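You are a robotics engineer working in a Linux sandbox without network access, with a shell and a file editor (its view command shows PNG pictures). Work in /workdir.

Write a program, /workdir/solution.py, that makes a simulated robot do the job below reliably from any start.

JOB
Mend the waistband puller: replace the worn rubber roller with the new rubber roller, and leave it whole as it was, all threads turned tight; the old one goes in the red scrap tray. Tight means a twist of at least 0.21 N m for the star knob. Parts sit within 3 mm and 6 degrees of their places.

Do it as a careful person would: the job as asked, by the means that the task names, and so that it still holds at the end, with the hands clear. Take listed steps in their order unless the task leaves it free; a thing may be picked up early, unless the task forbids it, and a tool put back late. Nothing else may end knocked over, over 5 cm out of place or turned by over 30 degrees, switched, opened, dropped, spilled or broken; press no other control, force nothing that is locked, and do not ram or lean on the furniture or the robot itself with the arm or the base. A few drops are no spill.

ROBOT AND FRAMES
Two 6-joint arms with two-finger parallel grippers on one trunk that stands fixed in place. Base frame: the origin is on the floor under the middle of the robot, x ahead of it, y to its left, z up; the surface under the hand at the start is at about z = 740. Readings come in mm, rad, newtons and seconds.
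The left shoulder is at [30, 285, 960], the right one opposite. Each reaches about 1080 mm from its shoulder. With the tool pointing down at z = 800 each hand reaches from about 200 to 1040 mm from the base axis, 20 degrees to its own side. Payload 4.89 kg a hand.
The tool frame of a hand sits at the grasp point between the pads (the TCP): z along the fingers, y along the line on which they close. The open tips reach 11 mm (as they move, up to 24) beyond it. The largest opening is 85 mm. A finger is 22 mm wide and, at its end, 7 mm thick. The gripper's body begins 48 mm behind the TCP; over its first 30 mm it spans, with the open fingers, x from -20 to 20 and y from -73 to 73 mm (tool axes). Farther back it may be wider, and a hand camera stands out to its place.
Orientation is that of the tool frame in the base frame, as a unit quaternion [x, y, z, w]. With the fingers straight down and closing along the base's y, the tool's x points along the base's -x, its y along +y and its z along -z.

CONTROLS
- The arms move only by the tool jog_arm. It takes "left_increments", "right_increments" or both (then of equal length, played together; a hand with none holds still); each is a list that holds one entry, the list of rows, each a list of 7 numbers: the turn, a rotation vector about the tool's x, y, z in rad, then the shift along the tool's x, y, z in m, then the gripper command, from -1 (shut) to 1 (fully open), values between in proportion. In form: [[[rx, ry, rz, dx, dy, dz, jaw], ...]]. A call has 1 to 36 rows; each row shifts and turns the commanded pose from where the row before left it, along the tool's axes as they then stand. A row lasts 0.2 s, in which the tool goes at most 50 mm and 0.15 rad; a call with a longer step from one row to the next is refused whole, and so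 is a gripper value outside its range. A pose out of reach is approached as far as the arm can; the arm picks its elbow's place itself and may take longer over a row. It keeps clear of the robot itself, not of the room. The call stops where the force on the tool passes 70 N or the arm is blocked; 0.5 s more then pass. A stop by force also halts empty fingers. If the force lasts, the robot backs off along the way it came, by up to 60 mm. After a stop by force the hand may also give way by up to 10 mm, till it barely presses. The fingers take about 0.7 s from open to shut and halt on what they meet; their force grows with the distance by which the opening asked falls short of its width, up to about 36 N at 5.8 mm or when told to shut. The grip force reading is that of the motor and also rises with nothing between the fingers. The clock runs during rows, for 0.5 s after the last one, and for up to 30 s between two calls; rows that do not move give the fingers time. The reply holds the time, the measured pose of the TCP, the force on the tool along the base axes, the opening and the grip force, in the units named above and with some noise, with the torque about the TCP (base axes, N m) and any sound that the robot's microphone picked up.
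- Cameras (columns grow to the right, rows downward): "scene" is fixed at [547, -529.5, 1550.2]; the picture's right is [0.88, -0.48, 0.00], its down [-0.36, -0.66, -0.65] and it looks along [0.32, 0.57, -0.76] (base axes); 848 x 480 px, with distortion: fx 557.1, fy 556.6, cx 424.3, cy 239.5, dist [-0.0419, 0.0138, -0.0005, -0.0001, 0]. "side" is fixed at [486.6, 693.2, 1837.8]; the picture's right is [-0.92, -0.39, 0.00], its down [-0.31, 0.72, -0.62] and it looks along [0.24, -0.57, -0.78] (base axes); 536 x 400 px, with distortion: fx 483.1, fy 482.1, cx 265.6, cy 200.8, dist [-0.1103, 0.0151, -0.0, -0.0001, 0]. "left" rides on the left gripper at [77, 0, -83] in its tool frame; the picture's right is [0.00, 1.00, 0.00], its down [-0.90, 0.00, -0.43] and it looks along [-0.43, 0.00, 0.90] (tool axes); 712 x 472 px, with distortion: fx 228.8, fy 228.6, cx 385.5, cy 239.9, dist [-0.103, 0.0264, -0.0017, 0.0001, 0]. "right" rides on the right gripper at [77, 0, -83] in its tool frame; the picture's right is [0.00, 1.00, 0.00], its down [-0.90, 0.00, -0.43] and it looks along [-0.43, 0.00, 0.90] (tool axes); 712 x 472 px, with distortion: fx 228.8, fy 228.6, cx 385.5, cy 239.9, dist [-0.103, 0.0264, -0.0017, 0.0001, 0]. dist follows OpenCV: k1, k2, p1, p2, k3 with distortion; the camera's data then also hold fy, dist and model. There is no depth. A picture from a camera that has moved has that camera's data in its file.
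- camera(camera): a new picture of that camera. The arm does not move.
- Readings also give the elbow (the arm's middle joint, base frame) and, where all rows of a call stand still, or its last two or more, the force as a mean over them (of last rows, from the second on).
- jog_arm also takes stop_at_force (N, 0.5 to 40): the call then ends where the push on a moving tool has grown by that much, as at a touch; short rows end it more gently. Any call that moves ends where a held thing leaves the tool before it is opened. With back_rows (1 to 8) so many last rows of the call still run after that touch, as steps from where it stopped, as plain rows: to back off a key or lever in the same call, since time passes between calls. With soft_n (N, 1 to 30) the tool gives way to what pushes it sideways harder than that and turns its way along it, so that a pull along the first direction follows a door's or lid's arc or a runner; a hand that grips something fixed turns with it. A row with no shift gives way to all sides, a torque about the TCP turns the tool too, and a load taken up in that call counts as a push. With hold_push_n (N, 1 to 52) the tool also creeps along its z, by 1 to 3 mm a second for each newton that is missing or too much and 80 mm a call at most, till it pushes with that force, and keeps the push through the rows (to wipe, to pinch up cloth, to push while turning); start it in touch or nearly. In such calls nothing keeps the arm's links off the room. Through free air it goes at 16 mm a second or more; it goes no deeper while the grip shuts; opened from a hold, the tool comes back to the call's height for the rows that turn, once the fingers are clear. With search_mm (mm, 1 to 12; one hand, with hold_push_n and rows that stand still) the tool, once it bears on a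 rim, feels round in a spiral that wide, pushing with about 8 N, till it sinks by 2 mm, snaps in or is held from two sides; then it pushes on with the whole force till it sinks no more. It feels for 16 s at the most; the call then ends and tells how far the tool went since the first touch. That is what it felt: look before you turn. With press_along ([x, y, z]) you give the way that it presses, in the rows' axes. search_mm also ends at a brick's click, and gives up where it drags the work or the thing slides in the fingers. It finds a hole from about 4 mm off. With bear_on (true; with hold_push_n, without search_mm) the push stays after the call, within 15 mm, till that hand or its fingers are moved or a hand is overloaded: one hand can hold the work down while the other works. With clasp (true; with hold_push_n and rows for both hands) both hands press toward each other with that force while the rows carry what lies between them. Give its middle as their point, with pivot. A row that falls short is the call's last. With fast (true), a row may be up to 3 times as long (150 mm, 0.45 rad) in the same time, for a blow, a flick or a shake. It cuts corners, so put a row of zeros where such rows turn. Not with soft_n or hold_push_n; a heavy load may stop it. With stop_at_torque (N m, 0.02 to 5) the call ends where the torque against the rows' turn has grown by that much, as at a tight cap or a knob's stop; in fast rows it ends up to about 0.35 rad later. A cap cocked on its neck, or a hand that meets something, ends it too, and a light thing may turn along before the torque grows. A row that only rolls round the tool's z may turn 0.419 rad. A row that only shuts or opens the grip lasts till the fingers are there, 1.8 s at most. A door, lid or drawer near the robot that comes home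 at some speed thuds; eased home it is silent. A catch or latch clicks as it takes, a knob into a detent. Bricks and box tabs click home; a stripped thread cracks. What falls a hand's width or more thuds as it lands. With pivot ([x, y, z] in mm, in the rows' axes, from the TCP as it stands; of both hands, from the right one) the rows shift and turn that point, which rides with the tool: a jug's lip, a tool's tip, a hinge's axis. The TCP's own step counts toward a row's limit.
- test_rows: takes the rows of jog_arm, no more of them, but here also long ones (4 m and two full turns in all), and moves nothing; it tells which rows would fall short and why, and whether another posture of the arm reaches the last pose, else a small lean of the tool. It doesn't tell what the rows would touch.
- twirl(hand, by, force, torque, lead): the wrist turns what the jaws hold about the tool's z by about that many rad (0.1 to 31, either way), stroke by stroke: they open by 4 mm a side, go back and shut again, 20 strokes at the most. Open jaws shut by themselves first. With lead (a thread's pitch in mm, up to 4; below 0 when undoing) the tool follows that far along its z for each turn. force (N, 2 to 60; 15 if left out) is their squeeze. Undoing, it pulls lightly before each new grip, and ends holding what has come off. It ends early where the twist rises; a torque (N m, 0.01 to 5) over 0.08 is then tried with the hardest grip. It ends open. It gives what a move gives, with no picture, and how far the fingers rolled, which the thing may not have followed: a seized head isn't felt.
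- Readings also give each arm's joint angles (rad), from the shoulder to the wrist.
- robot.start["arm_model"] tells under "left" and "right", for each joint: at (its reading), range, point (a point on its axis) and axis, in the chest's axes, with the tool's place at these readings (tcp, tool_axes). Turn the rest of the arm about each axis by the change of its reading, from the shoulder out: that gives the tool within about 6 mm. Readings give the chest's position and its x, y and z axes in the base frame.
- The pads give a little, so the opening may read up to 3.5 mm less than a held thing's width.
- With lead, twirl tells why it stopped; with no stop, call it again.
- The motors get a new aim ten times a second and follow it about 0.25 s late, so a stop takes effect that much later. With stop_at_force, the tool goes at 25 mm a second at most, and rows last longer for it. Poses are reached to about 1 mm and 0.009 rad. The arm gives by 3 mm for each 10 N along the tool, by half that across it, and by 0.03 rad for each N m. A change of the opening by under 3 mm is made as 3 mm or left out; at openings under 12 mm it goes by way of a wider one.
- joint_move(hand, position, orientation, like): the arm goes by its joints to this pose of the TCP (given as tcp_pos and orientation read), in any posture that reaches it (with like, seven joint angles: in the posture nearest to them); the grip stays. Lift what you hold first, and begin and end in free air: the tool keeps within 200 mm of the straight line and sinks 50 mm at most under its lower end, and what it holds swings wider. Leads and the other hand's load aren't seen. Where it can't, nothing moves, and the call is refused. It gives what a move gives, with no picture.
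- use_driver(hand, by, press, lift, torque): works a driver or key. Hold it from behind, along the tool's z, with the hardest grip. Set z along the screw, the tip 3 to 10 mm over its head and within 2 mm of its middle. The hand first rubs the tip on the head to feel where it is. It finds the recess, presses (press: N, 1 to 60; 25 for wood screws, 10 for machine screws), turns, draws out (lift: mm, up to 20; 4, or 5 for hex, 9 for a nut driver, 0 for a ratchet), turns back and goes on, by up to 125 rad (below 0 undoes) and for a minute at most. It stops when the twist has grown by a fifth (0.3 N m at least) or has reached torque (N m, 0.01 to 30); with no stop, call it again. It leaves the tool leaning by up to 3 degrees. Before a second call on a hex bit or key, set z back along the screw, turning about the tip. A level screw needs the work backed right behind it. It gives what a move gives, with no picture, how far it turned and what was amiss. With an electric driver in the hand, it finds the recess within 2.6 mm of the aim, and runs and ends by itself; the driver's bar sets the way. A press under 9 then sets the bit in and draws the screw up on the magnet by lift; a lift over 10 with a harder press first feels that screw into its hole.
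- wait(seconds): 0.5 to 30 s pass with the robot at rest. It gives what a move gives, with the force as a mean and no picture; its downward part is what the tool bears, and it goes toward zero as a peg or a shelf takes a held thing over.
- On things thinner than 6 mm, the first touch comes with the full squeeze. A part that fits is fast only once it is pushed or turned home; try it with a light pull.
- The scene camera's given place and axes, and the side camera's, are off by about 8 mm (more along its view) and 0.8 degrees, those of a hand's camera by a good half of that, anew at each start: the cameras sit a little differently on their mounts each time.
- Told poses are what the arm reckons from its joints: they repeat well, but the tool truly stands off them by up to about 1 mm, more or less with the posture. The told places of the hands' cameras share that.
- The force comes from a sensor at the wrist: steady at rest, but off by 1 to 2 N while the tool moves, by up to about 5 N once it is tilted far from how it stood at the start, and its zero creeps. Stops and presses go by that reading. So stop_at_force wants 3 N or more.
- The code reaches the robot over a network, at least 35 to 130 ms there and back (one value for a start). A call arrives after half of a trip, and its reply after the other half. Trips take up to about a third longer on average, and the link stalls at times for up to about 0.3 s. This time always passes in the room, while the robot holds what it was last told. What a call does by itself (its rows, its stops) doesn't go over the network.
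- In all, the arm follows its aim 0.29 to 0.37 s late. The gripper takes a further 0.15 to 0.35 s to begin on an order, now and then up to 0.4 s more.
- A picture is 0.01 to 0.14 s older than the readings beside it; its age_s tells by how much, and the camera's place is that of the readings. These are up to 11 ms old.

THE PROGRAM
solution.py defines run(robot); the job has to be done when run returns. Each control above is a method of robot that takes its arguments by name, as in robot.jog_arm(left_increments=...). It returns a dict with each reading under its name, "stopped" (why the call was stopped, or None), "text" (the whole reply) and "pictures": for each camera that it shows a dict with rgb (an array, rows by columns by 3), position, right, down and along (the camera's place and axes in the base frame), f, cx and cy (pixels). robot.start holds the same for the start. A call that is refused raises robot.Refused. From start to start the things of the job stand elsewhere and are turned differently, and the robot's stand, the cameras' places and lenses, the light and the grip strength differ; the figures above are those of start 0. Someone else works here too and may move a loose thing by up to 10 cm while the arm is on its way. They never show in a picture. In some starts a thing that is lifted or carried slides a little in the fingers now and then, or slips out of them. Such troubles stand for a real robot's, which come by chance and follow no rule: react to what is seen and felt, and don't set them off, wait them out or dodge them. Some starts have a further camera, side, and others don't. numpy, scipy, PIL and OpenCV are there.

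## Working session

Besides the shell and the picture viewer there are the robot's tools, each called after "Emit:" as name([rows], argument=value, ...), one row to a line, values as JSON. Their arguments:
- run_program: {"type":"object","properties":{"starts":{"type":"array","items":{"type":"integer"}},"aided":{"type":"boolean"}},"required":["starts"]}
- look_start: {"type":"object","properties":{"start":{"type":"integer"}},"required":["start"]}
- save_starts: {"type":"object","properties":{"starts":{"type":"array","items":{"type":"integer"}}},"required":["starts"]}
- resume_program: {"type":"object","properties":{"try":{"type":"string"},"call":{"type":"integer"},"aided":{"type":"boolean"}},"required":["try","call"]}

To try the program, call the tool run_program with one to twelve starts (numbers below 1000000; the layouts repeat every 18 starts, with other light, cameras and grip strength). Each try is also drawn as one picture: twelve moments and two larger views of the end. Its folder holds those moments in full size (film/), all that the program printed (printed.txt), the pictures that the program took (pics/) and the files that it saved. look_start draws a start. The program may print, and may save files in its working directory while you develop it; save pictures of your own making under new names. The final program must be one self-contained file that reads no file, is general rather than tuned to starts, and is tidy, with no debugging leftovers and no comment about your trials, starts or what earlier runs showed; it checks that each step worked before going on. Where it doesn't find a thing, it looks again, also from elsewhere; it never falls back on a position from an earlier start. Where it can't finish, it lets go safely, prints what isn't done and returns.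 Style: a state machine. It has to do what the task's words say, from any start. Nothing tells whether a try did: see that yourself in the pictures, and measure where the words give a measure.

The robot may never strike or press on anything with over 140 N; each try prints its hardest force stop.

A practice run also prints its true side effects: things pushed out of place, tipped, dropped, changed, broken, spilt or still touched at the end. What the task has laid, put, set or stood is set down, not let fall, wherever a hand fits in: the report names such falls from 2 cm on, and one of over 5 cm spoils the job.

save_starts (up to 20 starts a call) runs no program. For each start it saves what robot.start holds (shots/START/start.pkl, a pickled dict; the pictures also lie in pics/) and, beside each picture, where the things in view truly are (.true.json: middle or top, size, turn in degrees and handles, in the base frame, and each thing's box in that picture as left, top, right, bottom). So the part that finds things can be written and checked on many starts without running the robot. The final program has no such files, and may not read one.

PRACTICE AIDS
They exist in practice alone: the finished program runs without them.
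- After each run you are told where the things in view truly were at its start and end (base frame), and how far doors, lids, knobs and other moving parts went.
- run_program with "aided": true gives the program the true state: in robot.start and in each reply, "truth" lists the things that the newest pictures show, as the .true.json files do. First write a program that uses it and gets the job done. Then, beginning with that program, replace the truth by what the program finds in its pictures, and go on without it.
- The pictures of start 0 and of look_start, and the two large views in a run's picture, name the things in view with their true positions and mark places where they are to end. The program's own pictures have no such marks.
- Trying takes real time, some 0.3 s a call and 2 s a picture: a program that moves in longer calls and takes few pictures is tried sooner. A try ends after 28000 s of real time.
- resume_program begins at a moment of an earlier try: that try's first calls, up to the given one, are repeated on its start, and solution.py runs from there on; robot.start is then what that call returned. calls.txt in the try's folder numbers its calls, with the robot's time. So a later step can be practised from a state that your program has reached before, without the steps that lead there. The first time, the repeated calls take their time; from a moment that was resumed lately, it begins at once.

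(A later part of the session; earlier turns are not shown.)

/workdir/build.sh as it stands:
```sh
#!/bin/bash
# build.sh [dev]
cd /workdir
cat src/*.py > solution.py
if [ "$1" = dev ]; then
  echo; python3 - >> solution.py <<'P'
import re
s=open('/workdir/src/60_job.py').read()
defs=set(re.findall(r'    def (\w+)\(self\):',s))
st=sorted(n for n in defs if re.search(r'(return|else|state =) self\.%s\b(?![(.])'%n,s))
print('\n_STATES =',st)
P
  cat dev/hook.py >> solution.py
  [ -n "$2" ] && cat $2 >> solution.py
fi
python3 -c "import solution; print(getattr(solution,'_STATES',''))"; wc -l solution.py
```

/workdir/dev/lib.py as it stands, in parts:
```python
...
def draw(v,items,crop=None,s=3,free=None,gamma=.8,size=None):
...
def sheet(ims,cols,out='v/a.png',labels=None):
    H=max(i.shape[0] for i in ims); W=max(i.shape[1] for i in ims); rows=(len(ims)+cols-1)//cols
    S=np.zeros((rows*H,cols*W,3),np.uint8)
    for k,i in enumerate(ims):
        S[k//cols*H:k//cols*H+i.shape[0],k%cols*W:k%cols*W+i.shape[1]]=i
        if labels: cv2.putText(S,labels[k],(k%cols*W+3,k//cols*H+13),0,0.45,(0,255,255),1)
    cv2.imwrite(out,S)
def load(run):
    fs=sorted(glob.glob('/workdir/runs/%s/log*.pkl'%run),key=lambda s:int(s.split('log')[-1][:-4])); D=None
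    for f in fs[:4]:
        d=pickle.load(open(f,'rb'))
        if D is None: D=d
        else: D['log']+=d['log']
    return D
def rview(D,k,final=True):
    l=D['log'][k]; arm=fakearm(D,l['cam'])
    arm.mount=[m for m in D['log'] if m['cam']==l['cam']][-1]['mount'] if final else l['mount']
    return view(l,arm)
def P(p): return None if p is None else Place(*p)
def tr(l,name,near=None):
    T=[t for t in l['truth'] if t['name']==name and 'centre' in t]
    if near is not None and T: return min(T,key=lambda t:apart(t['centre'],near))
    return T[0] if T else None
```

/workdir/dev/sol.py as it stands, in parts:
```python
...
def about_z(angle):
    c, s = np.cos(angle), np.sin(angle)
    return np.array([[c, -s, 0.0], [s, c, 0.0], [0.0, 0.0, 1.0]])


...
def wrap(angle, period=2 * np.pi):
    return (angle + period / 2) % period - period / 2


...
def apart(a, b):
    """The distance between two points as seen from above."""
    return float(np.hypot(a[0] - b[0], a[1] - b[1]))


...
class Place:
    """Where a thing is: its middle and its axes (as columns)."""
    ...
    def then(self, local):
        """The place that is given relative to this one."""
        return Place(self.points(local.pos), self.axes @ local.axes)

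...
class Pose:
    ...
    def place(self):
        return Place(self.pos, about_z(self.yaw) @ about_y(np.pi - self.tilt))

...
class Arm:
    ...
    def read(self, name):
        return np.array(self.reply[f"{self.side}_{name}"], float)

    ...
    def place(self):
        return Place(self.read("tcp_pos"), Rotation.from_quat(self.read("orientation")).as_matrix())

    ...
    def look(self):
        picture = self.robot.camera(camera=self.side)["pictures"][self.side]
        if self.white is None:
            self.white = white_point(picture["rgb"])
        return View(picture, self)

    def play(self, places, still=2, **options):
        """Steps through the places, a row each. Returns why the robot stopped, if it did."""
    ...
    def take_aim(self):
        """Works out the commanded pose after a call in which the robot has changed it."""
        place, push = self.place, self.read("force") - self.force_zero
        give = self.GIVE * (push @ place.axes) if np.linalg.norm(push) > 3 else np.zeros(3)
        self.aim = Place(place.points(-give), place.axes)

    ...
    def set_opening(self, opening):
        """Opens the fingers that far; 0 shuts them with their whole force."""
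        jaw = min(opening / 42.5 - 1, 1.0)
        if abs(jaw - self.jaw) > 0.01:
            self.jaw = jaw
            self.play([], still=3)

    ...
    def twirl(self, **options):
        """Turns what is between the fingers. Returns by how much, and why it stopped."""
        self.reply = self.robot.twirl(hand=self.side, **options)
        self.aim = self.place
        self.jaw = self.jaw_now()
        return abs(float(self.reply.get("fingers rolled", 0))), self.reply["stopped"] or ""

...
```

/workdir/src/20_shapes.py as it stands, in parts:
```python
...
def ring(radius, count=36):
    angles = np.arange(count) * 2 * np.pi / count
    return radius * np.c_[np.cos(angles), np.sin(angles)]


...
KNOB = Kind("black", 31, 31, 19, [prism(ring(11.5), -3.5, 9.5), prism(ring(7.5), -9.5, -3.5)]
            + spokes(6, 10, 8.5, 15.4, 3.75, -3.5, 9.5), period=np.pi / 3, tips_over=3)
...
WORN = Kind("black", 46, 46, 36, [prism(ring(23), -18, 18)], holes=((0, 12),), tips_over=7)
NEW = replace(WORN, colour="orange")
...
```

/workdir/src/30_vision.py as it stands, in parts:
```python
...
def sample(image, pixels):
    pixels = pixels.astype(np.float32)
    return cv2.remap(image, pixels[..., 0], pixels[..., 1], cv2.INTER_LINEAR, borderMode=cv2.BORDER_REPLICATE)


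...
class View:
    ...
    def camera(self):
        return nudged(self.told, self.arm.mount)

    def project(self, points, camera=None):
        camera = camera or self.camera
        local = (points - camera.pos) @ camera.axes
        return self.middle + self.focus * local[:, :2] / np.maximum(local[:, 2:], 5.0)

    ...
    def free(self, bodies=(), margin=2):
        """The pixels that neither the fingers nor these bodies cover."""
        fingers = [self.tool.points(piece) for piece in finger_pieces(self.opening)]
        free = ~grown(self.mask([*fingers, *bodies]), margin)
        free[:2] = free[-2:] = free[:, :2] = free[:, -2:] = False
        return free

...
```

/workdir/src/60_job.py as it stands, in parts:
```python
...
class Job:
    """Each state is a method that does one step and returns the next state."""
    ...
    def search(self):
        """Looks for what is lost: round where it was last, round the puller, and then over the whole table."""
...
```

```bash
cd /workdir && for s in 0 3 5 9 10; do echo "start $s"; awk '/^SCREW/{on=1} on&&(/twirl/||/stop_at_torque/||/^VERIFY/||/est seat/)' runs/014_start$s/trace.txt | python3 -c "
import sys,re
out=''
last=None
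for l in sys.stdin:
    if 'twirl' in l: out+=' w%s'%re.search(r'rolled: ([-\d.]+)',l).group(1)
    elif 'stop_at_torque' in l: m=re.search(r'Tz ([-\d.]+) open ([\d.]+)( stopped in row (\d+))?',l); out+=' T%s/r%s'%(m.group(1),m.group(4))
    elif 'VERIFY' in l: out+='\n'
    else:
        a=re.search(r'true \(\[.*?\], ([-\d.]+)',l); a=a and a.group(1)
        if a!=last: out+=' [%s]'%a
        last=a
print(out)"; done; grep -i -c "crack\|sound" runs/014_*/trace.txt; sed -n '240,243p' runs/014_start3/calls.txt | cut -c1-400; grep -n -i "torque\|Tz" runs/006_start2/printed.txt | tail -12 | cut -c1-250
```

```text
start 0
 w18.326 w15.708 w3.543 T-0.09/r3 [-96.0] w0.017 T-0.04/r8 [-97.0] w0.0 T-0.19/r4
 [-100.0] w18.5 w15.708 w3.543 T-0.16/r4 [-113.0] w0.017 T-0.17/r4 [-115.0] w0.017 T-0.01/r4 [-114.0] w0.017 T-0.05/r3 w0.0 T0.04/r3 w0.0 T0.0/r4 [-113.0] w0.0 T-0.1/r4 w0.0 T-0.04/r3 [-116.0] w0.0 T-0.11/r4 [-120.0] w0.0 T0.02/r4 [-122.0] w0.017 T-0.1/r4 [-121.0] w0.0 T-0.06/r3 w0.0 T-0.16/r4 w0.017 T-0.24/r3 [-123.0] w0.244 T-0.16/r4
 [-124.0]
start 3
 w18.151 w15.708 w3.526 T-0.24/r4 [-96.0] w0.0 T-0.14/r4 w0.0 T-0.04/r4 [-98.0] w0.0 T0.08/r3 w0.0 T-0.26/r4
 [-97.0] w18.326 w15.708 w3.526 T-0.13/r4 [-108.0] w0.0 T-0.27/r4
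 [-109.0]
start 5
 w18.151 w15.882 w3.351 T-0.04/r3 [-98.0] w0.0 T-0.13/r4 w0.0 T-0.19/r4 [-99.0] w0.0 T-0.17/r4
 w18.326 w15.708 w3.962 T-0.2/r4 [-110.0] w0.0 T0.03/r4 [-111.0] w0.0 T0.0/r4 [-110.0] w0.0 T-0.1/r4 w0.0 T0.08/r3

start 9
 w18.326 w15.708 w3.526 T-0.19/r4 [-96.0] w0.0 T0.08/r3 w0.0 T-0.03/r4 w0.0 T0.02/r5 [-98.0] w0.0 T0.1/r3 [-99.0] w0.14 T0.05/r4 [-103.0] w0.14 T-0.04/r4 [-106.0] w0.0 T0.1/r3 w0.0 T-0.12/r4 [-105.0] w0.0 T0.19/r19
 [-102.0] w18.5 w15.708 w3.508 T0.03/r4 [-107.0] w0.0 T0.05/r4 [-108.0] w0.0 T-0.05/r4 w0.0 T-0.12/r4

start 10
 w18.326 w15.708 w3.508 T-0.1/r4 [-97.0] w0.0 T-0.07/r5 [-98.0] w0.122 T-0.13/r4
 [-99.0] w18.5 w15.708 w3.508 T-0.16/r4 [-108.0] w0.0 T0.1/r4 w0.0 T-0.06/r4 w0.0 T-0.1/r4 w0.0 T-0.22/r4

runs/014_start0/trace.txt:0
runs/014_start1/trace.txt:0
runs/014_start10/trace.txt:0
runs/014_start3/trace.txt:0
runs/014_start5/trace.txt:0
runs/014_start7/trace.txt:0
runs/014_start8/trace.txt:0
runs/014_start9/trace.txt:0
240 1191.3 s twirl
241 1193.2 s jog_arm
242 1194.4 s jog_arm
243 1195.8 s jog_arm
```

```bash
cd /workdir && echo START1; sed -n '28,46p' runs/014_start1/trace.txt | cut -c1-220; echo START7; n=$(grep -n "worn roller -> tray" runs/014_start7/trace.txt | head -1 | cut -d: -f1); sed -n "$n,$((n+30))p" runs/014_start7/trace.txt | cut -c1-200; echo START8;  n=$(grep -n "worn roller -> tray" runs/014_start8/trace.txt | head -1 | cut -d: -f1); sed -n "$n,$((n+22))p" runs/014_start8/trace.txt | cut -c1-200; python3 dev/t8.py 014_start{0,1,3,5,7,8,9,10}
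```

```text
START1
     est hand [870.1 -22.9 832.6] yaw 110.0 lean 0.0 hold [ 0.1 -0.  17.2] true ([870.0, -23.0, 832.0], -90.0, 0)
UNSCREW t=109 #37 first star knob -> table
     #38 twirl r {'by': -31, 'force': 30, 'lead': -1.0} [870.3, -22.7, 851.5] F [0.1, -0.2, -0.4] Tz 0.02 open 45.1 fingers rolled: -15.184 | strokes: 6
     #39 twirl r {'by': -31, 'force': 30, 'lead': -1.0} [870.1, -23.0, 853.6] F [-0.8, -0.4, -0.5] Tz 0.01 open 45.1 fingers rolled: -12.566 | strokes: 5
     #40 twirl r {'by': -31, 'force': 30, 'lead': -1.0} [870.4, -23.2, 860.7] F [-0.3, -0.4, -0.4] Tz 0.0 open 30.1 fingers rolled: -12.566 | strokes: 5 | stopped: it has come off its thread and is still held
     #41 picture 12
     hold [ 0.1 -0.  17.2] 0.92 fit [ 0.2  0.  17.3] lean 0.0 0.93 TAKEN true (array([-0.1, -0.3, 17.2]), 1)
LIFT t=309 #41 first star knob -> table
     #42 jog_arm r {'stop_at_force': 15} [870.5, -23.1, 882.3] F [-0.1, -0.5, -0.8] Tz 0.0 open 30.1 
CARRY t=311 #42 first star knob -> table
     #46 picture 13
     hold [ 0.2  0.  17.3] 0.20 fit [ 0.2 -0.1 14.3] lean 4.5 0.93 TAKEN true (array([ 0.1,  0.3, 15. ]), 1)
  TROUBLE there is no place to put the first star knob
     est hand [760.1 -20.4 868.7] yaw 124.5 lean 4.5 hold [ 0.2 -0.1 14.3] true ([760.0, -20.0, 868.0], -75.0, 1)
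RECOVER t=321 #46 first star knob -> table
     #47 jog_arm r {'stop_at_force': 15} [759.7, -19.6, 881.4] F [-0.2, -0.1, 0.1] Tz 0.01 open 30.1 
CARRY t=322 #47 first star knob -> table
  TROUBLE there is no place to put the first star knob
     est hand [759.9 -20.6 868.4] yaw 124.6 lean 4.6 hold [ 0.2 -0.1 14.3] true ([760.0, -20.0, 868.0], -75.0, 1)
START7
PLAN t=722 #118 worn roller -> tray
     grip left yaw -90 tilt 0.14 open 64 goal tray cpu 1.2
APPROACH t=722 #118 worn roller -> tray
     #124 picture 28
     confirm worn roller seat False match 0.18
     confirm worn roller seat False match 0.18
     spot worn roller False lost False match 0.18
     est lost [870.3 -23.2 781.7] yaw -89.9 lean 0.0 hold None true ([870.0, -23.0, 782.0], -90.0, 0)
CHOOSE t=739 #124 worn roller -> tray
SEARCH t=739 #124 worn roller -> tray
     #127 picture 29
     confirm worn roller seat True match 0.55
     spot worn roller True seat (array([870.2, -23. , 781.7]), 'lean 0') match 0.55
     est seat [870.2 -23.  781.7] yaw -88.1 lean 0.0 hold None true ([870.0, -23.0, 782.0], -90.0, 0)
CHOOSE t=753 #127 worn roller -> tray
PLAN t=753 #127 worn roller -> tray
     grip left yaw -90 tilt 0.14 open 64 goal tray cpu 1.2
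APPROACH t=753 #127 worn roller -> tray
     #130 picture 30
     confirm worn roller seat False match 0.22
     confirm worn roller seat False match 0.22
     spot worn roller False lost False match 0.22
     est lost [870.2 -23.  781.7] yaw -88.1 lean 0.0 hold None true ([870.0, -23.0, 782.0], -90.0, 0)
CHOOSE t=768 #130 worn roller -> tray
SEARCH t=768 #130 worn roller -> tray
     #133 picture 31
     confirm worn roller seat False match 0.35
     spot worn roller False lost False match 0.35
     #135 picture 32
     confirm worn roller seat False match 0.40
     spot worn roller False lost False match 0.40
START8
PLAN t=694 #113 worn roller -> tray
     grip left yaw -90 tilt 0.38 open 64 goal tray cpu 1.2
APPROACH t=694 #113 worn roller -> tray
     #122 picture 28
     confirm worn roller seat False match 0.36
     confirm worn roller seat False match 0.36
     spot worn roller False lost False match 0.36
     est lost [ 819.9 -172.8  781.3] yaw -89.7 lean 0.0 hold None true ([820.0, -173.0, 782.0], -90.0, 0)
CHOOSE t=716 #122 worn roller -> tray
SEARCH t=716 #122 worn roller -> tray
     #127 picture 29
     confirm worn roller seat True match 0.81
     spot worn roller True seat (array([ 820. , -173. ,  781.3]), 'lean 0') match 0.81
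     est seat [ 820.  -173.   781.3] yaw -88.5 lean 0.0 hold None true ([820.0, -173.0, 782.0], -90.0, 0)
CHOOSE t=732 #127 worn roller -> tray
PLAN t=732 #127 worn roller -> tray
     grip left yaw -90 tilt 0.38 open 64 goal tray cpu 1.1
APPROACH t=732 #127 worn roller -> tray
     #130 picture 30
     confirm worn roller seat False match 0.39
     confirm worn roller seat False match 0.40
     spot worn roller False lost False match 0.40
     est lost [ 820.  -173.   781.3] yaw -88.5 lean 0.0 hold None true ([820.0, -173.0, 782.0], -90.0, 0)
014_start0 17 carry pictures
014_start1 13 carry first star knob slid [-0.1  0.4 -2.8] tilt 1
014_start1 2 carry pictures
014_start3 22 carry bearing plate slid [-0.1 -0.2  3.1] tilt 0
014_start3 34 carry new roller slid [ 3.5  0.1 12.7] tilt 1
014_start3 35 insert new roller slid [ 3.   0.1 11.5] tilt 0
014_start3 36 carry new roller slid [ 3.1  0.  11.6] tilt 1
014_start3 37 insert new roller slid [ 3.5  0.6 11.5] tilt 0
014_start3 47 insert bearing plate slid [-0.  -0.3  3.6] tilt 0
014_start3 19 carry pictures
014_start5 12 unscrew first star knob slid [-1.1 -0.4  0.2] tilt 2
014_start5 22 carry bearing plate slid [ 0.4 -0.1  3.9] tilt 0
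014_start5 17 carry pictures
014_start7 6 carry pictures
014_start8 17 unscrew second star knob slid [0.1 0.3 0.4] tilt 2
014_start8 6 carry pictures
014_start9 18 carry second star knob slid [ 1.7 -0.1  1.2] tilt 1
014_start9 17 carry pictures
014_start10 18 carry pictures
```

```bash
cd /workdir && grep -h "TAKEN" runs/014_start*/trace.txt | awk '{ if ($0 !~ /xx/) print }' | python3 -c "
import sys,re
for l in sys.stdin:
    m=re.search(r'\] ([\d.]+) fit .* ([\d.]+) TAKEN',l)
    if float(m.group(1))<.5: print(l.rstrip()[:170])"; echo; grep -h "kept" runs/014_start*/trace.txt | python3 -c "
import sys,re
for l in sys.stdin:
    m=re.search(r'\] ([\d.]+) fit .* ([\d.]+) kept',l)
    if float(m.group(1))<.7: print(l.rstrip()[:170])"; n=$(grep -n "PLAN.*new roller" runs/014_start3/trace.txt | head -1 | cut -d: -f1); sed -n "$n,$((n+48))p" runs/014_start3/trace.txt | cut -c1-250
```

```text
     hold [ 0.3 -0.5 17.8] 0.44 fit [ 1.4 -0.5 17.9] lean 0.0 0.96 TAKEN true (array([ 0.2, -0.2, 19.9]), 1)
     hold [ 0.1  0.  17.5] 0.44 fit [ 0.6 -0.5 17.7] lean 0.0 0.63 TAKEN true (array([ 0.1, -1.2, 18.1]), 0)
     hold [ 0.2  0.  17.3] 0.20 fit [ 0.2 -0.1 14.3] lean 4.5 0.93 TAKEN true (array([ 0.1,  0.3, 15. ]), 1)
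     hold [ 0.4  0.1 17.3] 0.25 fit [ 1.8  0.1 17.4] lean 1.2 0.94 TAKEN true (array([-1. , -0.5, 18.9]), 1)
     hold [-0.2 -0.  18.2] 0.45 fit [ 0.7  0.1 18.5] lean 0.7 0.78 TAKEN true (array([ 0.1,  0.7, 18.5]), 0)
     hold [-0.3 -0.2 15.6] 0.25 fit [ 1.  -0.1 15.7] lean 0.8 0.95 TAKEN true (array([-0.2, -0.3, 17.3]), 1)
     hold [ 0.4 -0.1 13.9] 0.06 fit [ 3.7 -0.1 25.3] lean 0.0 1.00 TAKEN true (array([ 3.1,  0.2, 25.8]), 1)
     hold [ 0.5 -0.  20.7] 0.43 fit [ 0.5 -0.1 24. ] lean 0.0 0.82 TAKEN true (array([ 0.5,  0.8, 24.8]), 0)
     hold [-0.2  0.3 18.3] 0.38 fit [ 1.   0.3 18.4] lean 0.5 0.97 TAKEN true (array([ 0.5, -0.1, 19. ]), 1)
     hold [ 0.5  0.5 17.2] 0.20 fit [ 1.6  0.4 17.3] lean 1.0 0.97 TAKEN true (array([-0. ,  0.2, 17.8]), 2)
     hold [-0.7  0.4 17.1] 0.09 fit [ 1.8  0.4 17.2] lean 0.8 0.96 TAKEN true (array([ 0. , -0.1, 19.4]), 1)

     hold [ 0.6 -0.5 17.7] 0.62 fit [-5.9 -0.3 25.3] lean 7.3 0.56 kept true (array([ 0.8, -0.6, 18.3]), 0)
     hold [ 0.7  0.1 18.5] 0.57 fit [ 1.   0.2 17.8] lean 1.4 0.59 kept true (array([-0.7,  0. , 18.5]), 0)
     hold [ 0.4 -0.1 13.9] 0.08 fit [15.  -0.5 -2.2] lean 12.6 0.14 kept true (array([ 3.4,  0.3, 27. ]), 1)
     hold [ 0.4 -0.1 13.9] 0.11 fit [13.1 -0.3  0.5] lean 9.2 0.14 kept true (array([ 3. ,  0.4, 25.8]), 0)
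     hold [ 0.5 -0.4 18.1] 0.45 fit [-3.8 -0.2 22.9] lean 5.3 0.48 kept true (array([ 1. , -0.5, 18.6]), 0)
     hold [-1.4 -0.  12. ] 0.69 fit [-0.9  0.  11.6] lean 0.8 0.70 kept true (array([-1.3,  0. , 13.1]), 0)
     hold [ 0.3  0.3 22.5] 0.63 fit [ 0.2  0.3 21.8] lean 0.8 0.64 kept true (array([ 1. ,  0.3, 21.7]), 1)
     hold [ 0.7  0.3 16.9] 0.66 fit [ 0.4  0.5 17.4] lean 1.5 0.69 kept true (array([-0. ,  0.5, 17.5]), 0)
PLAN t=729 #130 new roller -> seat
     grip right yaw 15 tilt 0.26 open 64 goal seat cpu 0.4
APPROACH t=729 #130 new roller -> seat
     #139 picture 32
     confirm new roller loose True match 0.98
     est loose [940.2 -20.6 758.7] yaw 9.1 lean 0.0 hold None true ([940.0, -20.0, 758.0], 136.0, 0)
TAKE t=749 #139 new roller -> seat
     #142 jog_arm r {'stop_at_force': 5.0} [936.5, -21.4, 771.6] F [0.7, 2.4, -1.1] Tz -0.08 open 64.3 
     #144 picture 33
     hold [-0.3  0.  13.7] 0.57 fit [ 0.4 -0.1 13.9] lean 0.0 0.97 TAKEN true (array([-0. ,  0.2, 14.2]), 0)
     est hand [939.6 -20.5 758.2] yaw 10.6 lean 0.0 hold [ 0.4 -0.1 13.9] true ([940.0, -20.0, 758.0], 136.0, 0)
LIFT t=760 #144 new roller -> seat
     #145 jog_arm r {'stop_at_force': 40} [936.8, -21.3, 881.5] F [0.6, 2.4, -3.1] Tz -0.1 open 45.9 
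CARRY t=767 #145 new roller -> seat
     #150 picture 34
     hold [ 0.4 -0.1 13.9] 0.08 fit [15.  -0.5 -2.2] lean 12.6 0.14 kept true (array([ 3.4,  0.3, 27. ]), 1)
     est hand [870.1  76.4 869.4] yaw 56.0 lean 0.7 hold [ 0.4 -0.1 13.9] true ([870.0, 77.0, 856.0], -173.0, 1)
INSERT t=774 #150 new roller -> seat
     #152 jog_arm r {'stop_at_force': 6} [868.7, 73.5, 808.9] F [1.2, 2.2, -1.5] Tz 0.01 open 45.6 stopped in row 16 (right hand): the force on the tool changed by as much as was asked; the commanded pose now lies on the row's line, as far along as t
     #153 jog_arm r {'hold_push_n': 10, 'search_mm': 4} [868.1, 72.6, 808.7] F [9.7, 12.7, 4.7] Tz 0.02 open 45.6 the right tool went since the first touch: [-0.8, -1.1, -0.2]
     #154 jog_arm r {'stop_at_force': 6} [868.1, 72.4, 808.6] F [1.1, 2.1, -1.1] Tz 0.01 open 45.6 stopped in row 3 (right hand): the force on the tool changed by as much as was asked; the commanded pose now lies on the row's line, as far along as th
     #155 jog_arm r {'hold_push_n': 14, 'search_mm': 4} [868.2, 73.1, 808.2] F [0.9, 1.8, -0.8] Tz 0.01 open 45.6 the right tool went since the first touch: [-0.1, 0.8, -0.3] | stopped in row 3 (right hand): it sank and bears again, or is held from t
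     #156 jog_arm r {'stop_at_force': 6} [868.2, 73.1, 808.2] F [0.7, 1.6, -0.2] Tz 0.04 open 45.6 stopped in row 3 (right hand): the force on the tool changed by as much as was asked; the commanded pose now lies on the row's line, as far along as th
     #157 jog_arm r {'hold_push_n': 25, 'search_mm': 4} [869.4, 73.6, 807.9] F [-6.9, -3.1, 2.0] Tz 0.04 open 45.6 the right tool went since the first touch: [1.4, 0.5, -0.4]
     #158 jog_arm r {'stop_at_force': 6} [869.4, 73.6, 807.9] F [-3.9, -0.4, 0.0] Tz 0.01 open 45.6 stopped in row 3 (right hand): the force on the tool changed by as much as was asked; the commanded pose now lies on the row's line, as far along as t
     #159 picture 35
     hold [ 0.4 -0.1 13.9] 0.11 fit [13.1 -0.3  0.5] lean 9.2 0.14 kept true (array([ 3. ,  0.4, 25.8]), 0)
  TROUBLE the new roller did not go home on its pin
     est hand [871.3  76.3 794.1] yaw 52.9 lean 0.3 hold [ 0.4 -0.1 13.9] true ([871.0, 77.0, 782.0], -175.0, 0)
RECOVER t=830 #159 new roller -> seat
     #160 jog_arm r {'stop_at_force': 15} [871.5, 74.2, 882.2] F [0.7, 1.8, -3.3] Tz 0.0 open 45.6 
CARRY t=835 #160 new roller -> seat
     #164 picture 36
     hold [ 0.4 -0.1 13.9] 0.06 fit [ 3.7 -0.1 25.3] lean 0.0 1.00 TAKEN true (array([ 3.1,  0.2, 25.8]), 1)
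     est hand [869.9  76.2 857.4] yaw 7.0 lean 0.0 hold [ 3.7 -0.1 25.3] true ([870.0, 77.0, 857.0], -172.0, 1)
INSERT t=838 #164 new roller -> seat
     #166 jog_arm r {'stop_at_force': 6} [868.3, 73.8, 807.8] F [0.4, 1.8, 2.0] Tz 0.02 open 45.6 
     #167 picture 37
     hold [ 3.7 -0.1 25.3] 0.89 fit [ 3.5 -0.1 25.5] lean 0.6 0.88 kept true (array([ 3.5,  0.9, 25.8]), 0)
     est hand [869.6  76.2 782.4] yaw 7.0 lean 0.4 hold [ 3.7 -0.1 25.3] true ([869.0, 77.0, 782.0], -172.0, 0)
RELEASE t=845 #167 new roller -> seat
     #169 jog_arm r {'stop_at_force': 10} [867.9, 74.1, 879.4] F [0.9, 1.4, -2.2] Tz 0.03 open 64.9 
VERIFY t=852 #169 new roller -> seat
     #171 picture 38
     confirm new roller seat True match 0.96
     est seat [869.6  76.2 782.7] yaw -83.7 lean 0.0 hold None true ([869.0, 77.0, 782.0], -172.0, 0)
CHOOSE t=854 #171 new roller -> seat
PLAN t=854 #171 nylon gear -> seat
     grip left yaw -30 tilt 0.00 open 64 goal seat cpu 0.6
```

```bash
cd /workdir && cat > dev/t11.py <<'E'
from lib import *
ims=[];lab=[]
for run,ks in (('014_start7',(28,29,31,32)),('014_start8',(28,29)),('014_start3',(33,34,35,37)),('014_start1',(12,13))):
    D=load(run)
    for k in ks:
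        l=D['log'][k]; v=rview(D,k); kind={'worn roller':WORN,'new roller':NEW}.get(l['part'],KNOB)
        pl=v.tool.then(P(l['hold'])) if l['hold'] else P(l['things'][l['part']][2])
        ims.append(draw(v,[(kind,pl)],'auto',4,v.free(),size=380)); lab.append('%s %d %s'%(run[4:],k,l['tag']))
sheet(ims,4,labels=lab)
E
python3 dev/t11.py
```

```text
(no output)
```

View /workdir/v/a.png

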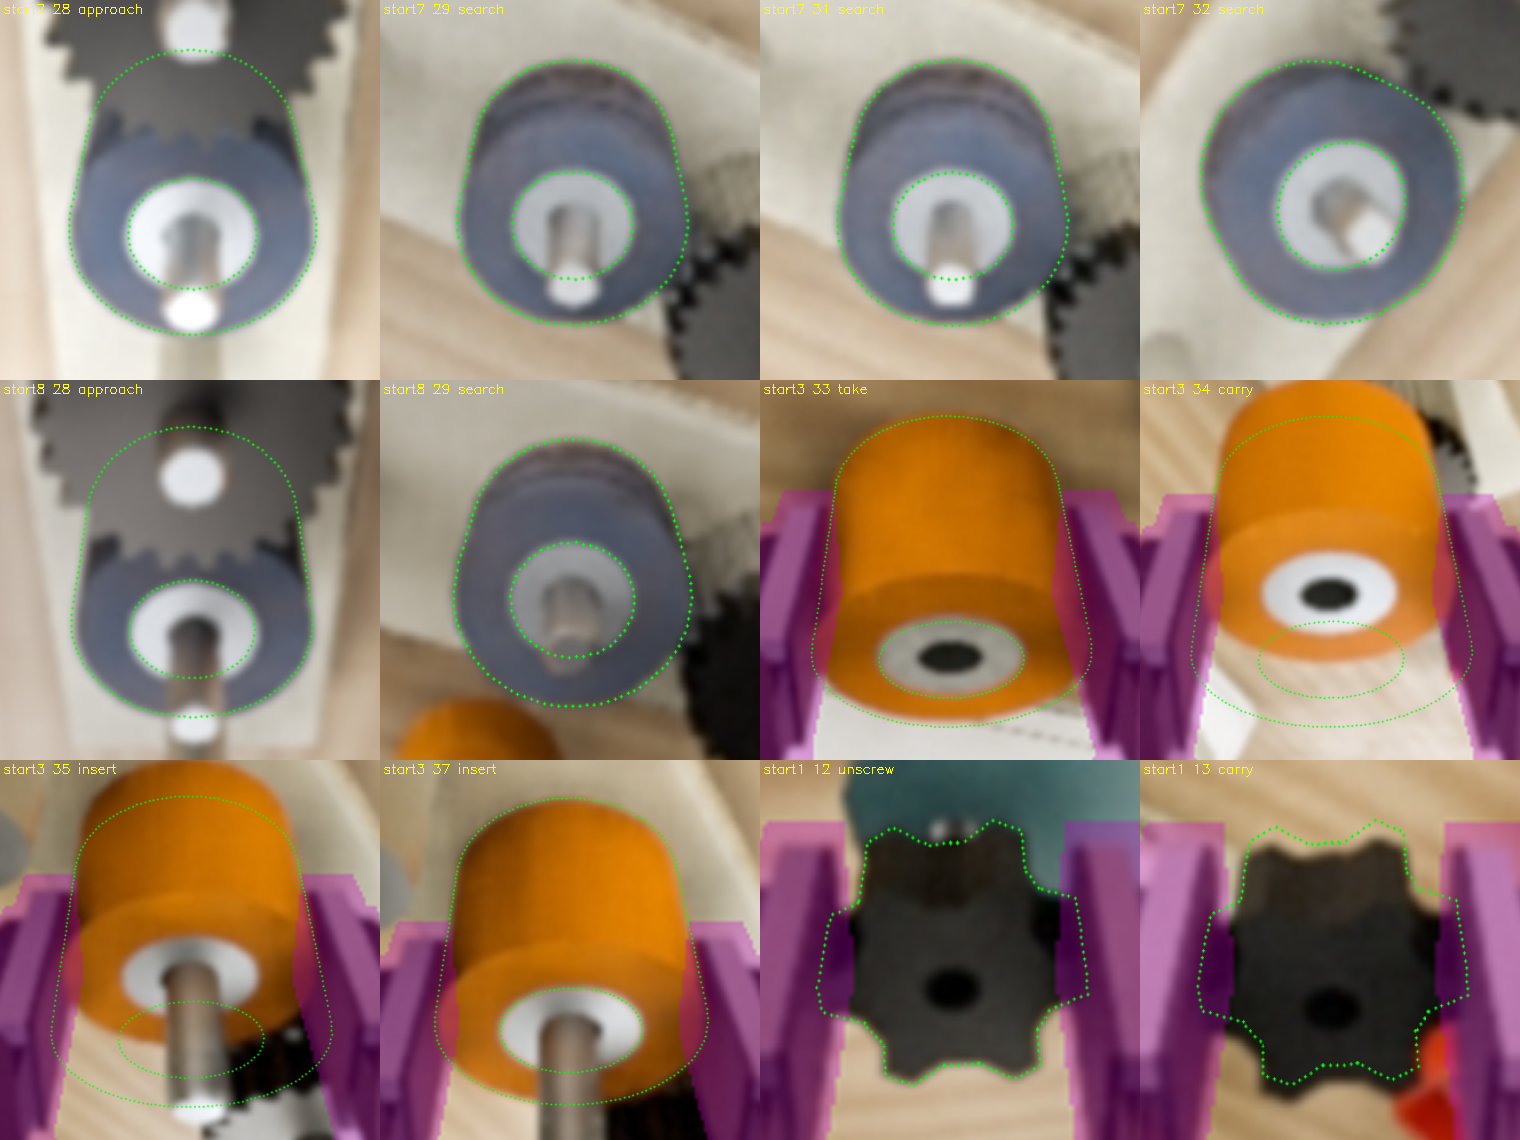

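```bash
cd /workdir && n=$(grep -n "PLAN.*worn roller" runs/014_start10/trace.txt | head -1 | cut -d: -f1); sed -n "$n,$((n+75))p" runs/014_start10/trace.txt | grep -v "^CHOOSE\|^RECOVER" | cut -c1-170; cat > dev/t12.py <<'E'
from lib import *
for run in sys.argv[1:]:
    D=load(run); out={'left':[], 'right':[]}
    for k,l in enumerate(D['log'][:60]):
        v=rview(D,k); w=v.colours['wood']>.8
        out[l['cam']].append('%d/%d'%(100*np.median(v.rgb[w].max(1)), 100*np.percentile(v.rgb.min(2),99)))
    for s in out: print(run[4:],s[0],' '.join(out[s][:34]))
E
python3 dev/t12.py 014_start{7,8,3}
```

```text
PLAN t=691 #107 worn roller -> tray
     grip right yaw 90 tilt 0.78 open 64 goal tray cpu 0.8
APPROACH t=691 #107 worn roller -> tray
     #109 picture 28
     confirm worn roller seat True match 0.56
     est seat [ 870.8 -123.3  782.4] yaw -86.4 lean 0.0 hold None true ([870.0, -123.0, 782.0], -90.0, 0)
TAKE t=697 #109 worn roller -> tray
     #112 jog_arm r {'stop_at_force': 5.0} [870.8, -135.2, 807.1] F [-1.5, -0.3, 1.5] Tz -0.09 open 64.4 stopped in row 21 (right hand): the force on the tool changed by 
  TROUBLE something is in the way of the fingers at the worn roller
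     est lost [ 870.8 -123.3  782.4] yaw -86.4 lean 0.0 hold None true ([870.0, -123.0, 782.0], -90.0, 0)
     #113 jog_arm r {'stop_at_force': 15} [870.6, -135.5, 881.9] F [-0.7, -0.9, 0.1] Tz -0.02 open 64.4 
SEARCH t=709 #113 worn roller -> tray
     #116 picture 29
     confirm worn roller seat True match 0.80
     spot worn roller True seat (array([ 870.4, -123.5,  782.4]), 'lean 0') match 0.80
     est seat [ 870.4 -123.5  782.4] yaw -86.2 lean 0.0 hold None true ([870.0, -123.0, 782.0], -90.0, 0)
PLAN t=716 #116 worn roller -> tray
     grip right yaw 90 tilt 0.78 open 64 goal tray cpu 0.9
APPROACH t=716 #116 worn roller -> tray
     #118 picture 30
     confirm worn roller seat True match 0.55
     est seat [ 870.9 -123.   782.4] yaw -86.9 lean 0.0 hold None true ([870.0, -123.0, 782.0], -90.0, 0)
TAKE t=722 #118 worn roller -> tray
     #121 jog_arm r {'stop_at_force': 5.0} [871.1, -134.7, 807.1] F [-2.9, -1.0, 2.3] Tz -0.12 open 64.4 stopped in row 20 (right hand): the force on the tool changed by 
  TROUBLE something is in the way of the fingers at the worn roller
     est lost [ 870.9 -123.   782.4] yaw -86.9 lean 0.0 hold None true ([870.0, -123.0, 782.0], -90.0, 0)
     #122 jog_arm r {'stop_at_force': 15} [870.8, -134.8, 882.3] F [-1.2, -0.7, 0.0] Tz -0.07 open 64.4 
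SEARCH t=734 #122 worn roller -> tray
     #127 picture 31
     confirm worn roller seat True match 0.79
     spot worn roller True seat (array([ 870.2, -123.8,  782.4]), 'lean 0') match 0.79
     est seat [ 870.2 -123.8  782.4] yaw -90.3 lean 0.0 hold None true ([870.0, -123.0, 782.0], -90.0, 0)
PLAN t=744 #127 worn roller -> tray
     grip right yaw 90 tilt 0.00 open 64 goal table cpu 2.1
APPROACH t=744 #127 worn roller -> table
     #131 picture 32
     confirm worn roller seat True match 0.78
     est seat [ 870.7 -123.8  782.4] yaw -89.8 lean 0.0 hold None true ([870.0, -123.0, 782.0], -90.0, 0)
TAKE t=753 #131 worn roller -> table
     #134 jog_arm r {'stop_at_force': 5.0} [870.4, -123.5, 793.6] F [-1.2, 0.2, 0.4] Tz 0.02 open 64.4 
     #136 picture 33
     hold [ 0.3 -0.  11.4] 0.56 fit [ 0.3  0.1 12.3] lean 0.6 0.78 TAKEN true (array([-0.4,  0.3, 12. ]), 0)
     est hand [ 870.2 -123.7  781.7] yaw -93.5 lean 0.6 hold [ 0.3  0.1 12.3] true ([870.0, -123.0, 782.0], -90.0, 0)
LIFT t=764 #136 worn roller -> table
     #137 jog_arm r {'stop_at_force': 40} [870.4, -123.4, 883.3] F [-1.0, -0.1, -1.1] Tz 0.01 open 46.0 
CARRY t=770 #137 worn roller -> table
     #139 picture 34
     hold [ 0.3  0.1 12.3] 0.98 fit [ 0.1  0.  12.5] lean 0.8 0.98 kept true (array([ 0.8,  0.4, 11. ]), 0)
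     est hand [ 559.5 -120.   870.7] yaw -153.7 lean 0.8 hold [ 0.3  0.1 12.3] true ([559.0, -120.0, 872.0], -150.0, 0)
SET_DOWN t=774 #139 worn roller -> table
     #141 jog_arm r {'stop_at_force': 4} [560.8, -119.6, 769.6] F [-0.7, 0.2, 0.5] Tz 0.03 open 46.0 stopped in row 30 (right hand): the force on the tool changed by as m
RELEASE t=782 #141 worn roller -> table
     #143 jog_arm r {'stop_at_force': 10} [560.0, -119.7, 882.6] F [-1.1, 0.1, -0.1] Tz 0.01 open 64.0 
VERIFY t=791 #143 worn roller -> table
     #145 picture 35
     confirm worn roller loose False match 0.66
     confirm worn roller seat False match 0.00
     spot worn roller False lost False match 0.00
     est lost [ 560.  -120.   758.4] yaw 0.0 lean 0.0 hold None true ([560.0, -119.0, 758.0], -150.0, 0)
SEARCH t=793 #145 worn roller -> table
     #147 picture 36
     spot worn roller True loose (array([ 560.2, -119.5,  758.4]), 'lean 0') match 0.87
     est loose [ 560.2 -119.5  758.4] yaw 4.4 lean 0.0 hold None true ([560.0, -119.0, 758.0], -150.0, 0)
PLAN t=795 #147 worn roller -> tray
     grip left yaw -30 tilt 0.14 open 64 goal tray cpu 1.5
APPROACH t=795 #147 worn roller -> tray
     #150 picture 37
     confirm worn roller loose False match 0.55
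start7 l 89/99 97/108 87/100 90/101 104/115 92/105 83/91 85/97 101/108 96/103 97/113 93/108 98/109 95/111 92/91 93/85 94/109 100/111 97/110 95/110 93/107 98/109 86/98 85/98 88/101 96/107 88/102
start7 r 91/98 90/103 87/99 92/103 96/109 84/96 88/96 79/88 84/88 94/100 88/102 95/112 90/102 90/101 89/102 86/99 95/94 90/84 82/95 91/105 91/104 93/104 92/100 91/100 88/102 88/101 88/100 95/110 93/107 89/101 88/96 100/108 83/95
start8 l 86/99 82/91 82/99 83/98 78/95 80/97 77/93 79/96 78/95 78/95 81/99 81/99 78/94 76/92 81/98 81/98 82/99 84/100 80/97 82/99 75/90
start8 r 83/99 74/93 68/85 74/85 80/96 67/86 75/97 76/88 75/95 73/92 74/87 71/80 79/89 82/79 80/89 82/99 71/86 73/75 65/67 78/95 74/91 78/79 76/88 75/93 72/89 75/93 81/101 79/98 77/96 78/96 69/86 81/101 82/101 79/98
start3 l 86/94 80/91 87/102 89/101 88/101 76/86 96/107 81/96 88/88 88/95 83/94 87/100 86/99 89/100 82/92 88/104 83/99 82/97 87/101 84/98 79/96 95/106 88/100 87/104 80/99 79/85 85/92 91/103 82/84 89/105 82/98 87/103 84/99 77/66
start3 r 88/98 90/105 92/107 86/101 87/102 87/105 75/93 82/103 77/99 80/101 82/106 80/101
```

```bash
cd /workdir && cat > dev/t13.py <<'E'
from lib import *
import collections
R=collections.defaultdict(list)
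def top(v,t,r0,r1,h,key):
    c=np.array(t['centre']); pts=np.vstack([np.c_[ring(r,24),np.full(24,h)] for r in (r0,r1)])+c
    if ((pts-v.camera.pos)@v.camera.axes[:,2]).min()<30: return
    u=v.project(pts); f=sample(v.free().astype(np.float32),u[:,None])[:,0]>.99
    if f.sum()>30: R[key].append(np.median(sample(v.rgb,u[f][:,None])[:,0],0))
for run in sys.argv[1:]:
    D=load(run)
    for k,l in enumerate(D['log'][:70]):
        if l['tag'] in('survey','gauge'): continue
        v=rview(D,k); T=l['things']
        t=tr(l,'worn rubber roller')
        if t and T['nylon gear'][0] in('loose',) and T['bearing plate'][0]=='loose' and apart(t['centre'],v.tool.pos)<200: top(v,t,16,19,18,('worn',run[4:]))
        for t in l['truth']:
            if t['name']=='star knob' and apart(t['centre'],v.tool.pos)<150: top(v,t,6,8,9.5,('knob',run[4:]))
            if t['name']=='nylon gear' and T['bearing plate'][0]=='loose' and apart(t['centre'],v.tool.pos)<150: top(v,t,10,16,6,('gear',run[4:]))
for key in sorted(R):
    a=np.array(R[key]); q=lambda x:np.percentile(x,(5,50,95)).round(2)
    print(key,len(a),'bright',q(a.max(1)),'b/r',q((a[:,2]+.02)/(a[:,0]+.02)),'r/g',q((a[:,0]+.02)/(a[:,1]+.02)),'b/g',q((a[:,2]+.02)/(a[:,1]+.02)))
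E
python3 dev/t13.py 013_start{2,4} 014_start{0,3,5,7,8,9,10}
```

```text
('gear', 'start0') 9 bright [0.74 0.83 1.04] b/r [0.91 0.93 0.99] r/g [1.   1.02 1.03] b/g [0.93 0.95 0.99]
('gear', 'start10') 10 bright [0.75 0.88 1.07] b/r [0.95 0.98 1.04] r/g [0.99 1.   1.01] b/g [0.96 0.98 1.03]
('gear', 'start2') 6 bright [0.67 0.89 0.94] b/r [0.91 0.98 1.01] r/g [0.99 1.   1.03] b/g [0.94 0.98 1.  ]
('gear', 'start3') 9 bright [0.78 0.93 1.06] b/r [0.93 0.95 1.  ] r/g [1.   1.02 1.02] b/g [0.95 0.97 1.  ]
('gear', 'start4') 6 bright [0.77 1.   1.12] b/r [0.94 1.   1.01] r/g [0.99 1.   1.02] b/g [0.96 0.99 1.  ]
('gear', 'start5') 14 bright [0.72 0.86 1.02] b/r [0.95 0.99 1.02] r/g [0.99 1.   1.01] b/g [0.96 0.99 1.01]
('gear', 'start7') 6 bright [0.92 1.03 1.13] b/r [0.99 1.   1.01] r/g [1. 1. 1.] b/g [0.98 1.   1.  ]
('gear', 'start8') 46 bright [0.83 0.94 1.  ] b/r [0.98 1.   1.01] r/g [0.99 1.   1.  ] b/g [0.99 1.   1.01]
('gear', 'start9') 9 bright [0.68 0.77 0.93] b/r [0.92 0.94 0.98] r/g [1.   1.02 1.02] b/g [0.94 0.95 0.98]
('knob', 'start0') 74 bright [0.04 0.16 0.34] b/r [0.83 0.93 0.95] r/g [1.02 1.04 1.07] b/g [0.9  0.96 0.97]
('knob', 'start10') 40 bright [0.1 0.2 0.3] b/r [0.92 0.96 0.99] r/g [0.99 1.   1.01] b/g [0.93 0.97 0.98]
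('knob', 'start2') 31 bright [0.03 0.17 0.35] b/r [0.9  0.95 0.98] r/g [1.03 1.04 1.08] b/g [0.97 0.99 1.02]
('knob', 'start3') 77 bright [0.06 0.22 0.4 ] b/r [0.8  0.92 0.94] r/g [1.02 1.03 1.09] b/g [0.86 0.95 0.96]
('knob', 'start4') 48 bright [0.05 0.2  0.35] b/r [0.98 1.02 1.04] r/g [0.99 1.01 1.02] b/g [1.   1.02 1.04]
('knob', 'start5') 53 bright [0.09 0.17 0.38] b/r [0.89 0.93 0.96] r/g [1.01 1.03 1.05] b/g [0.93 0.96 0.98]
('knob', 'start7') 88 bright [0.24 0.38 0.53] b/r [1.04 1.05 1.06] r/g [0.97 0.98 0.99] b/g [1.02 1.02 1.03]
('knob', 'start8') 64 bright [0.05 0.23 0.47] b/r [0.99 1.   1.01] r/g [1.01 1.01 1.02] b/g [1.   1.01 1.03]
('knob', 'start9') 85 bright [0.03 0.16 0.32] b/r [0.88 0.98 1.01] r/g [1.   1.02 1.06] b/g [0.94 1.   1.02]
('worn', 'start0') 5 bright [0.14 0.25 0.31] b/r [1.09 1.14 1.19] r/g [0.97 1.01 1.03] b/g [1.12 1.15 1.15]
('worn', 'start10') 25 bright [0.21 0.4  0.47] b/r [1.18 1.21 1.24] r/g [0.93 0.95 0.97] b/g [1.14 1.15 1.17]
('worn', 'start2') 36 bright [0.12 0.35 0.4 ] b/r [1.09 1.17 1.22] r/g [0.97 0.99 1.04] b/g [1.12 1.16 1.19]
('worn', 'start3') 4 bright [0.16 0.27 0.39] b/r [1.05 1.1  1.22] r/g [0.95 0.99 1.02] b/g [1.07 1.1  1.16]
('worn', 'start4') 36 bright [0.18 0.41 0.48] b/r [1.18 1.24 1.27] r/g [0.94 0.96 1.  ] b/g [1.16 1.18 1.2 ]
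('worn', 'start5') 5 bright [0.18 0.33 0.41] b/r [1.01 1.15 1.21] r/g [0.95 0.98 1.02] b/g [1.02 1.13 1.15]
('worn', 'start7') 34 bright [0.43 0.49 0.57] b/r [1.29 1.33 1.38] r/g [0.88 0.9  0.93] b/g [1.18 1.2  1.22]
('worn', 'start8') 42 bright [0.31 0.36 0.4 ] b/r [1.22 1.25 1.28] r/g [0.93 0.94 0.96] b/g [1.16 1.18 1.2 ]
('worn', 'start9') 5 bright [0.13 0.26 0.33] b/r [1.18 1.19 1.23] r/g [0.96 0.98 0.98] b/g [1.16 1.17 1.2 ]
```

```bash
cd /workdir && cat > dev/x_torque.py <<'E'

def _exp(self):
    arm = self.arm
    def yaw():
        arm.look(); T = min([t for t in _CTX["truth"] if t["name"] == "star knob"], key=lambda t: apart(t["centre"], arm.aim.pos)); return T["yaw"]
    def ramp_(step, n, top):
        out = []; y0 = arm.place.yaw
        for k in range(n):
            arm.play([arm.aim.then(Place(np.zeros(3), about_z(step)))], still=2)
            tz = arm.read("ft_torque")[2]; out.append("%.1f:%.2f" % (np.degrees(wrap(y0 - arm.place.yaw)), tz))
            if "sound" in arm.reply["text"] or "crack" in arm.reply["text"]: out.append(arm.reply["text"][-100:])
            if abs(tz) > top: break
        return " ".join(out)
    def relax(): arm.set_opening(46); arm.take_aim(); z = arm.read("ft_torque")[2]; arm.set_opening(0); return z, arm.read("ft_torque")[2]
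    print("start yaw", yaw(), arm.read("ft_torque")[2]); print(ramp_(0.004, 25, 0.3), yaw())
    arm.set_opening(46)
    print(arm.twirl(by=-3, force=30, lead=-1.0), yaw())
    print(arm.twirl(by=31, force=30, lead=1.0, torque=0.32), yaw())
    print(relax()); print(ramp_(0.004, 25, 0.3), yaw())
    print(relax()); print(ramp_(0.01, 25, 0.5), yaw())
    print(ramp_(0.02, 40, 2.5), yaw())
    arm.set_opening(46)
Job.unscrew = _exp
E
./build.sh dev dev/x_torque.py
```

```text
['approach', 'carry', 'choose', 'finish', 'gauge', 'give_up', 'insert', 'inspect', 'lift', 'plan', 'recover', 'release', 'screw', 'search', 'set_down', 'survey', 'take', 'test_tight', 'unscrew', 'verify']
1537 solution.py
```

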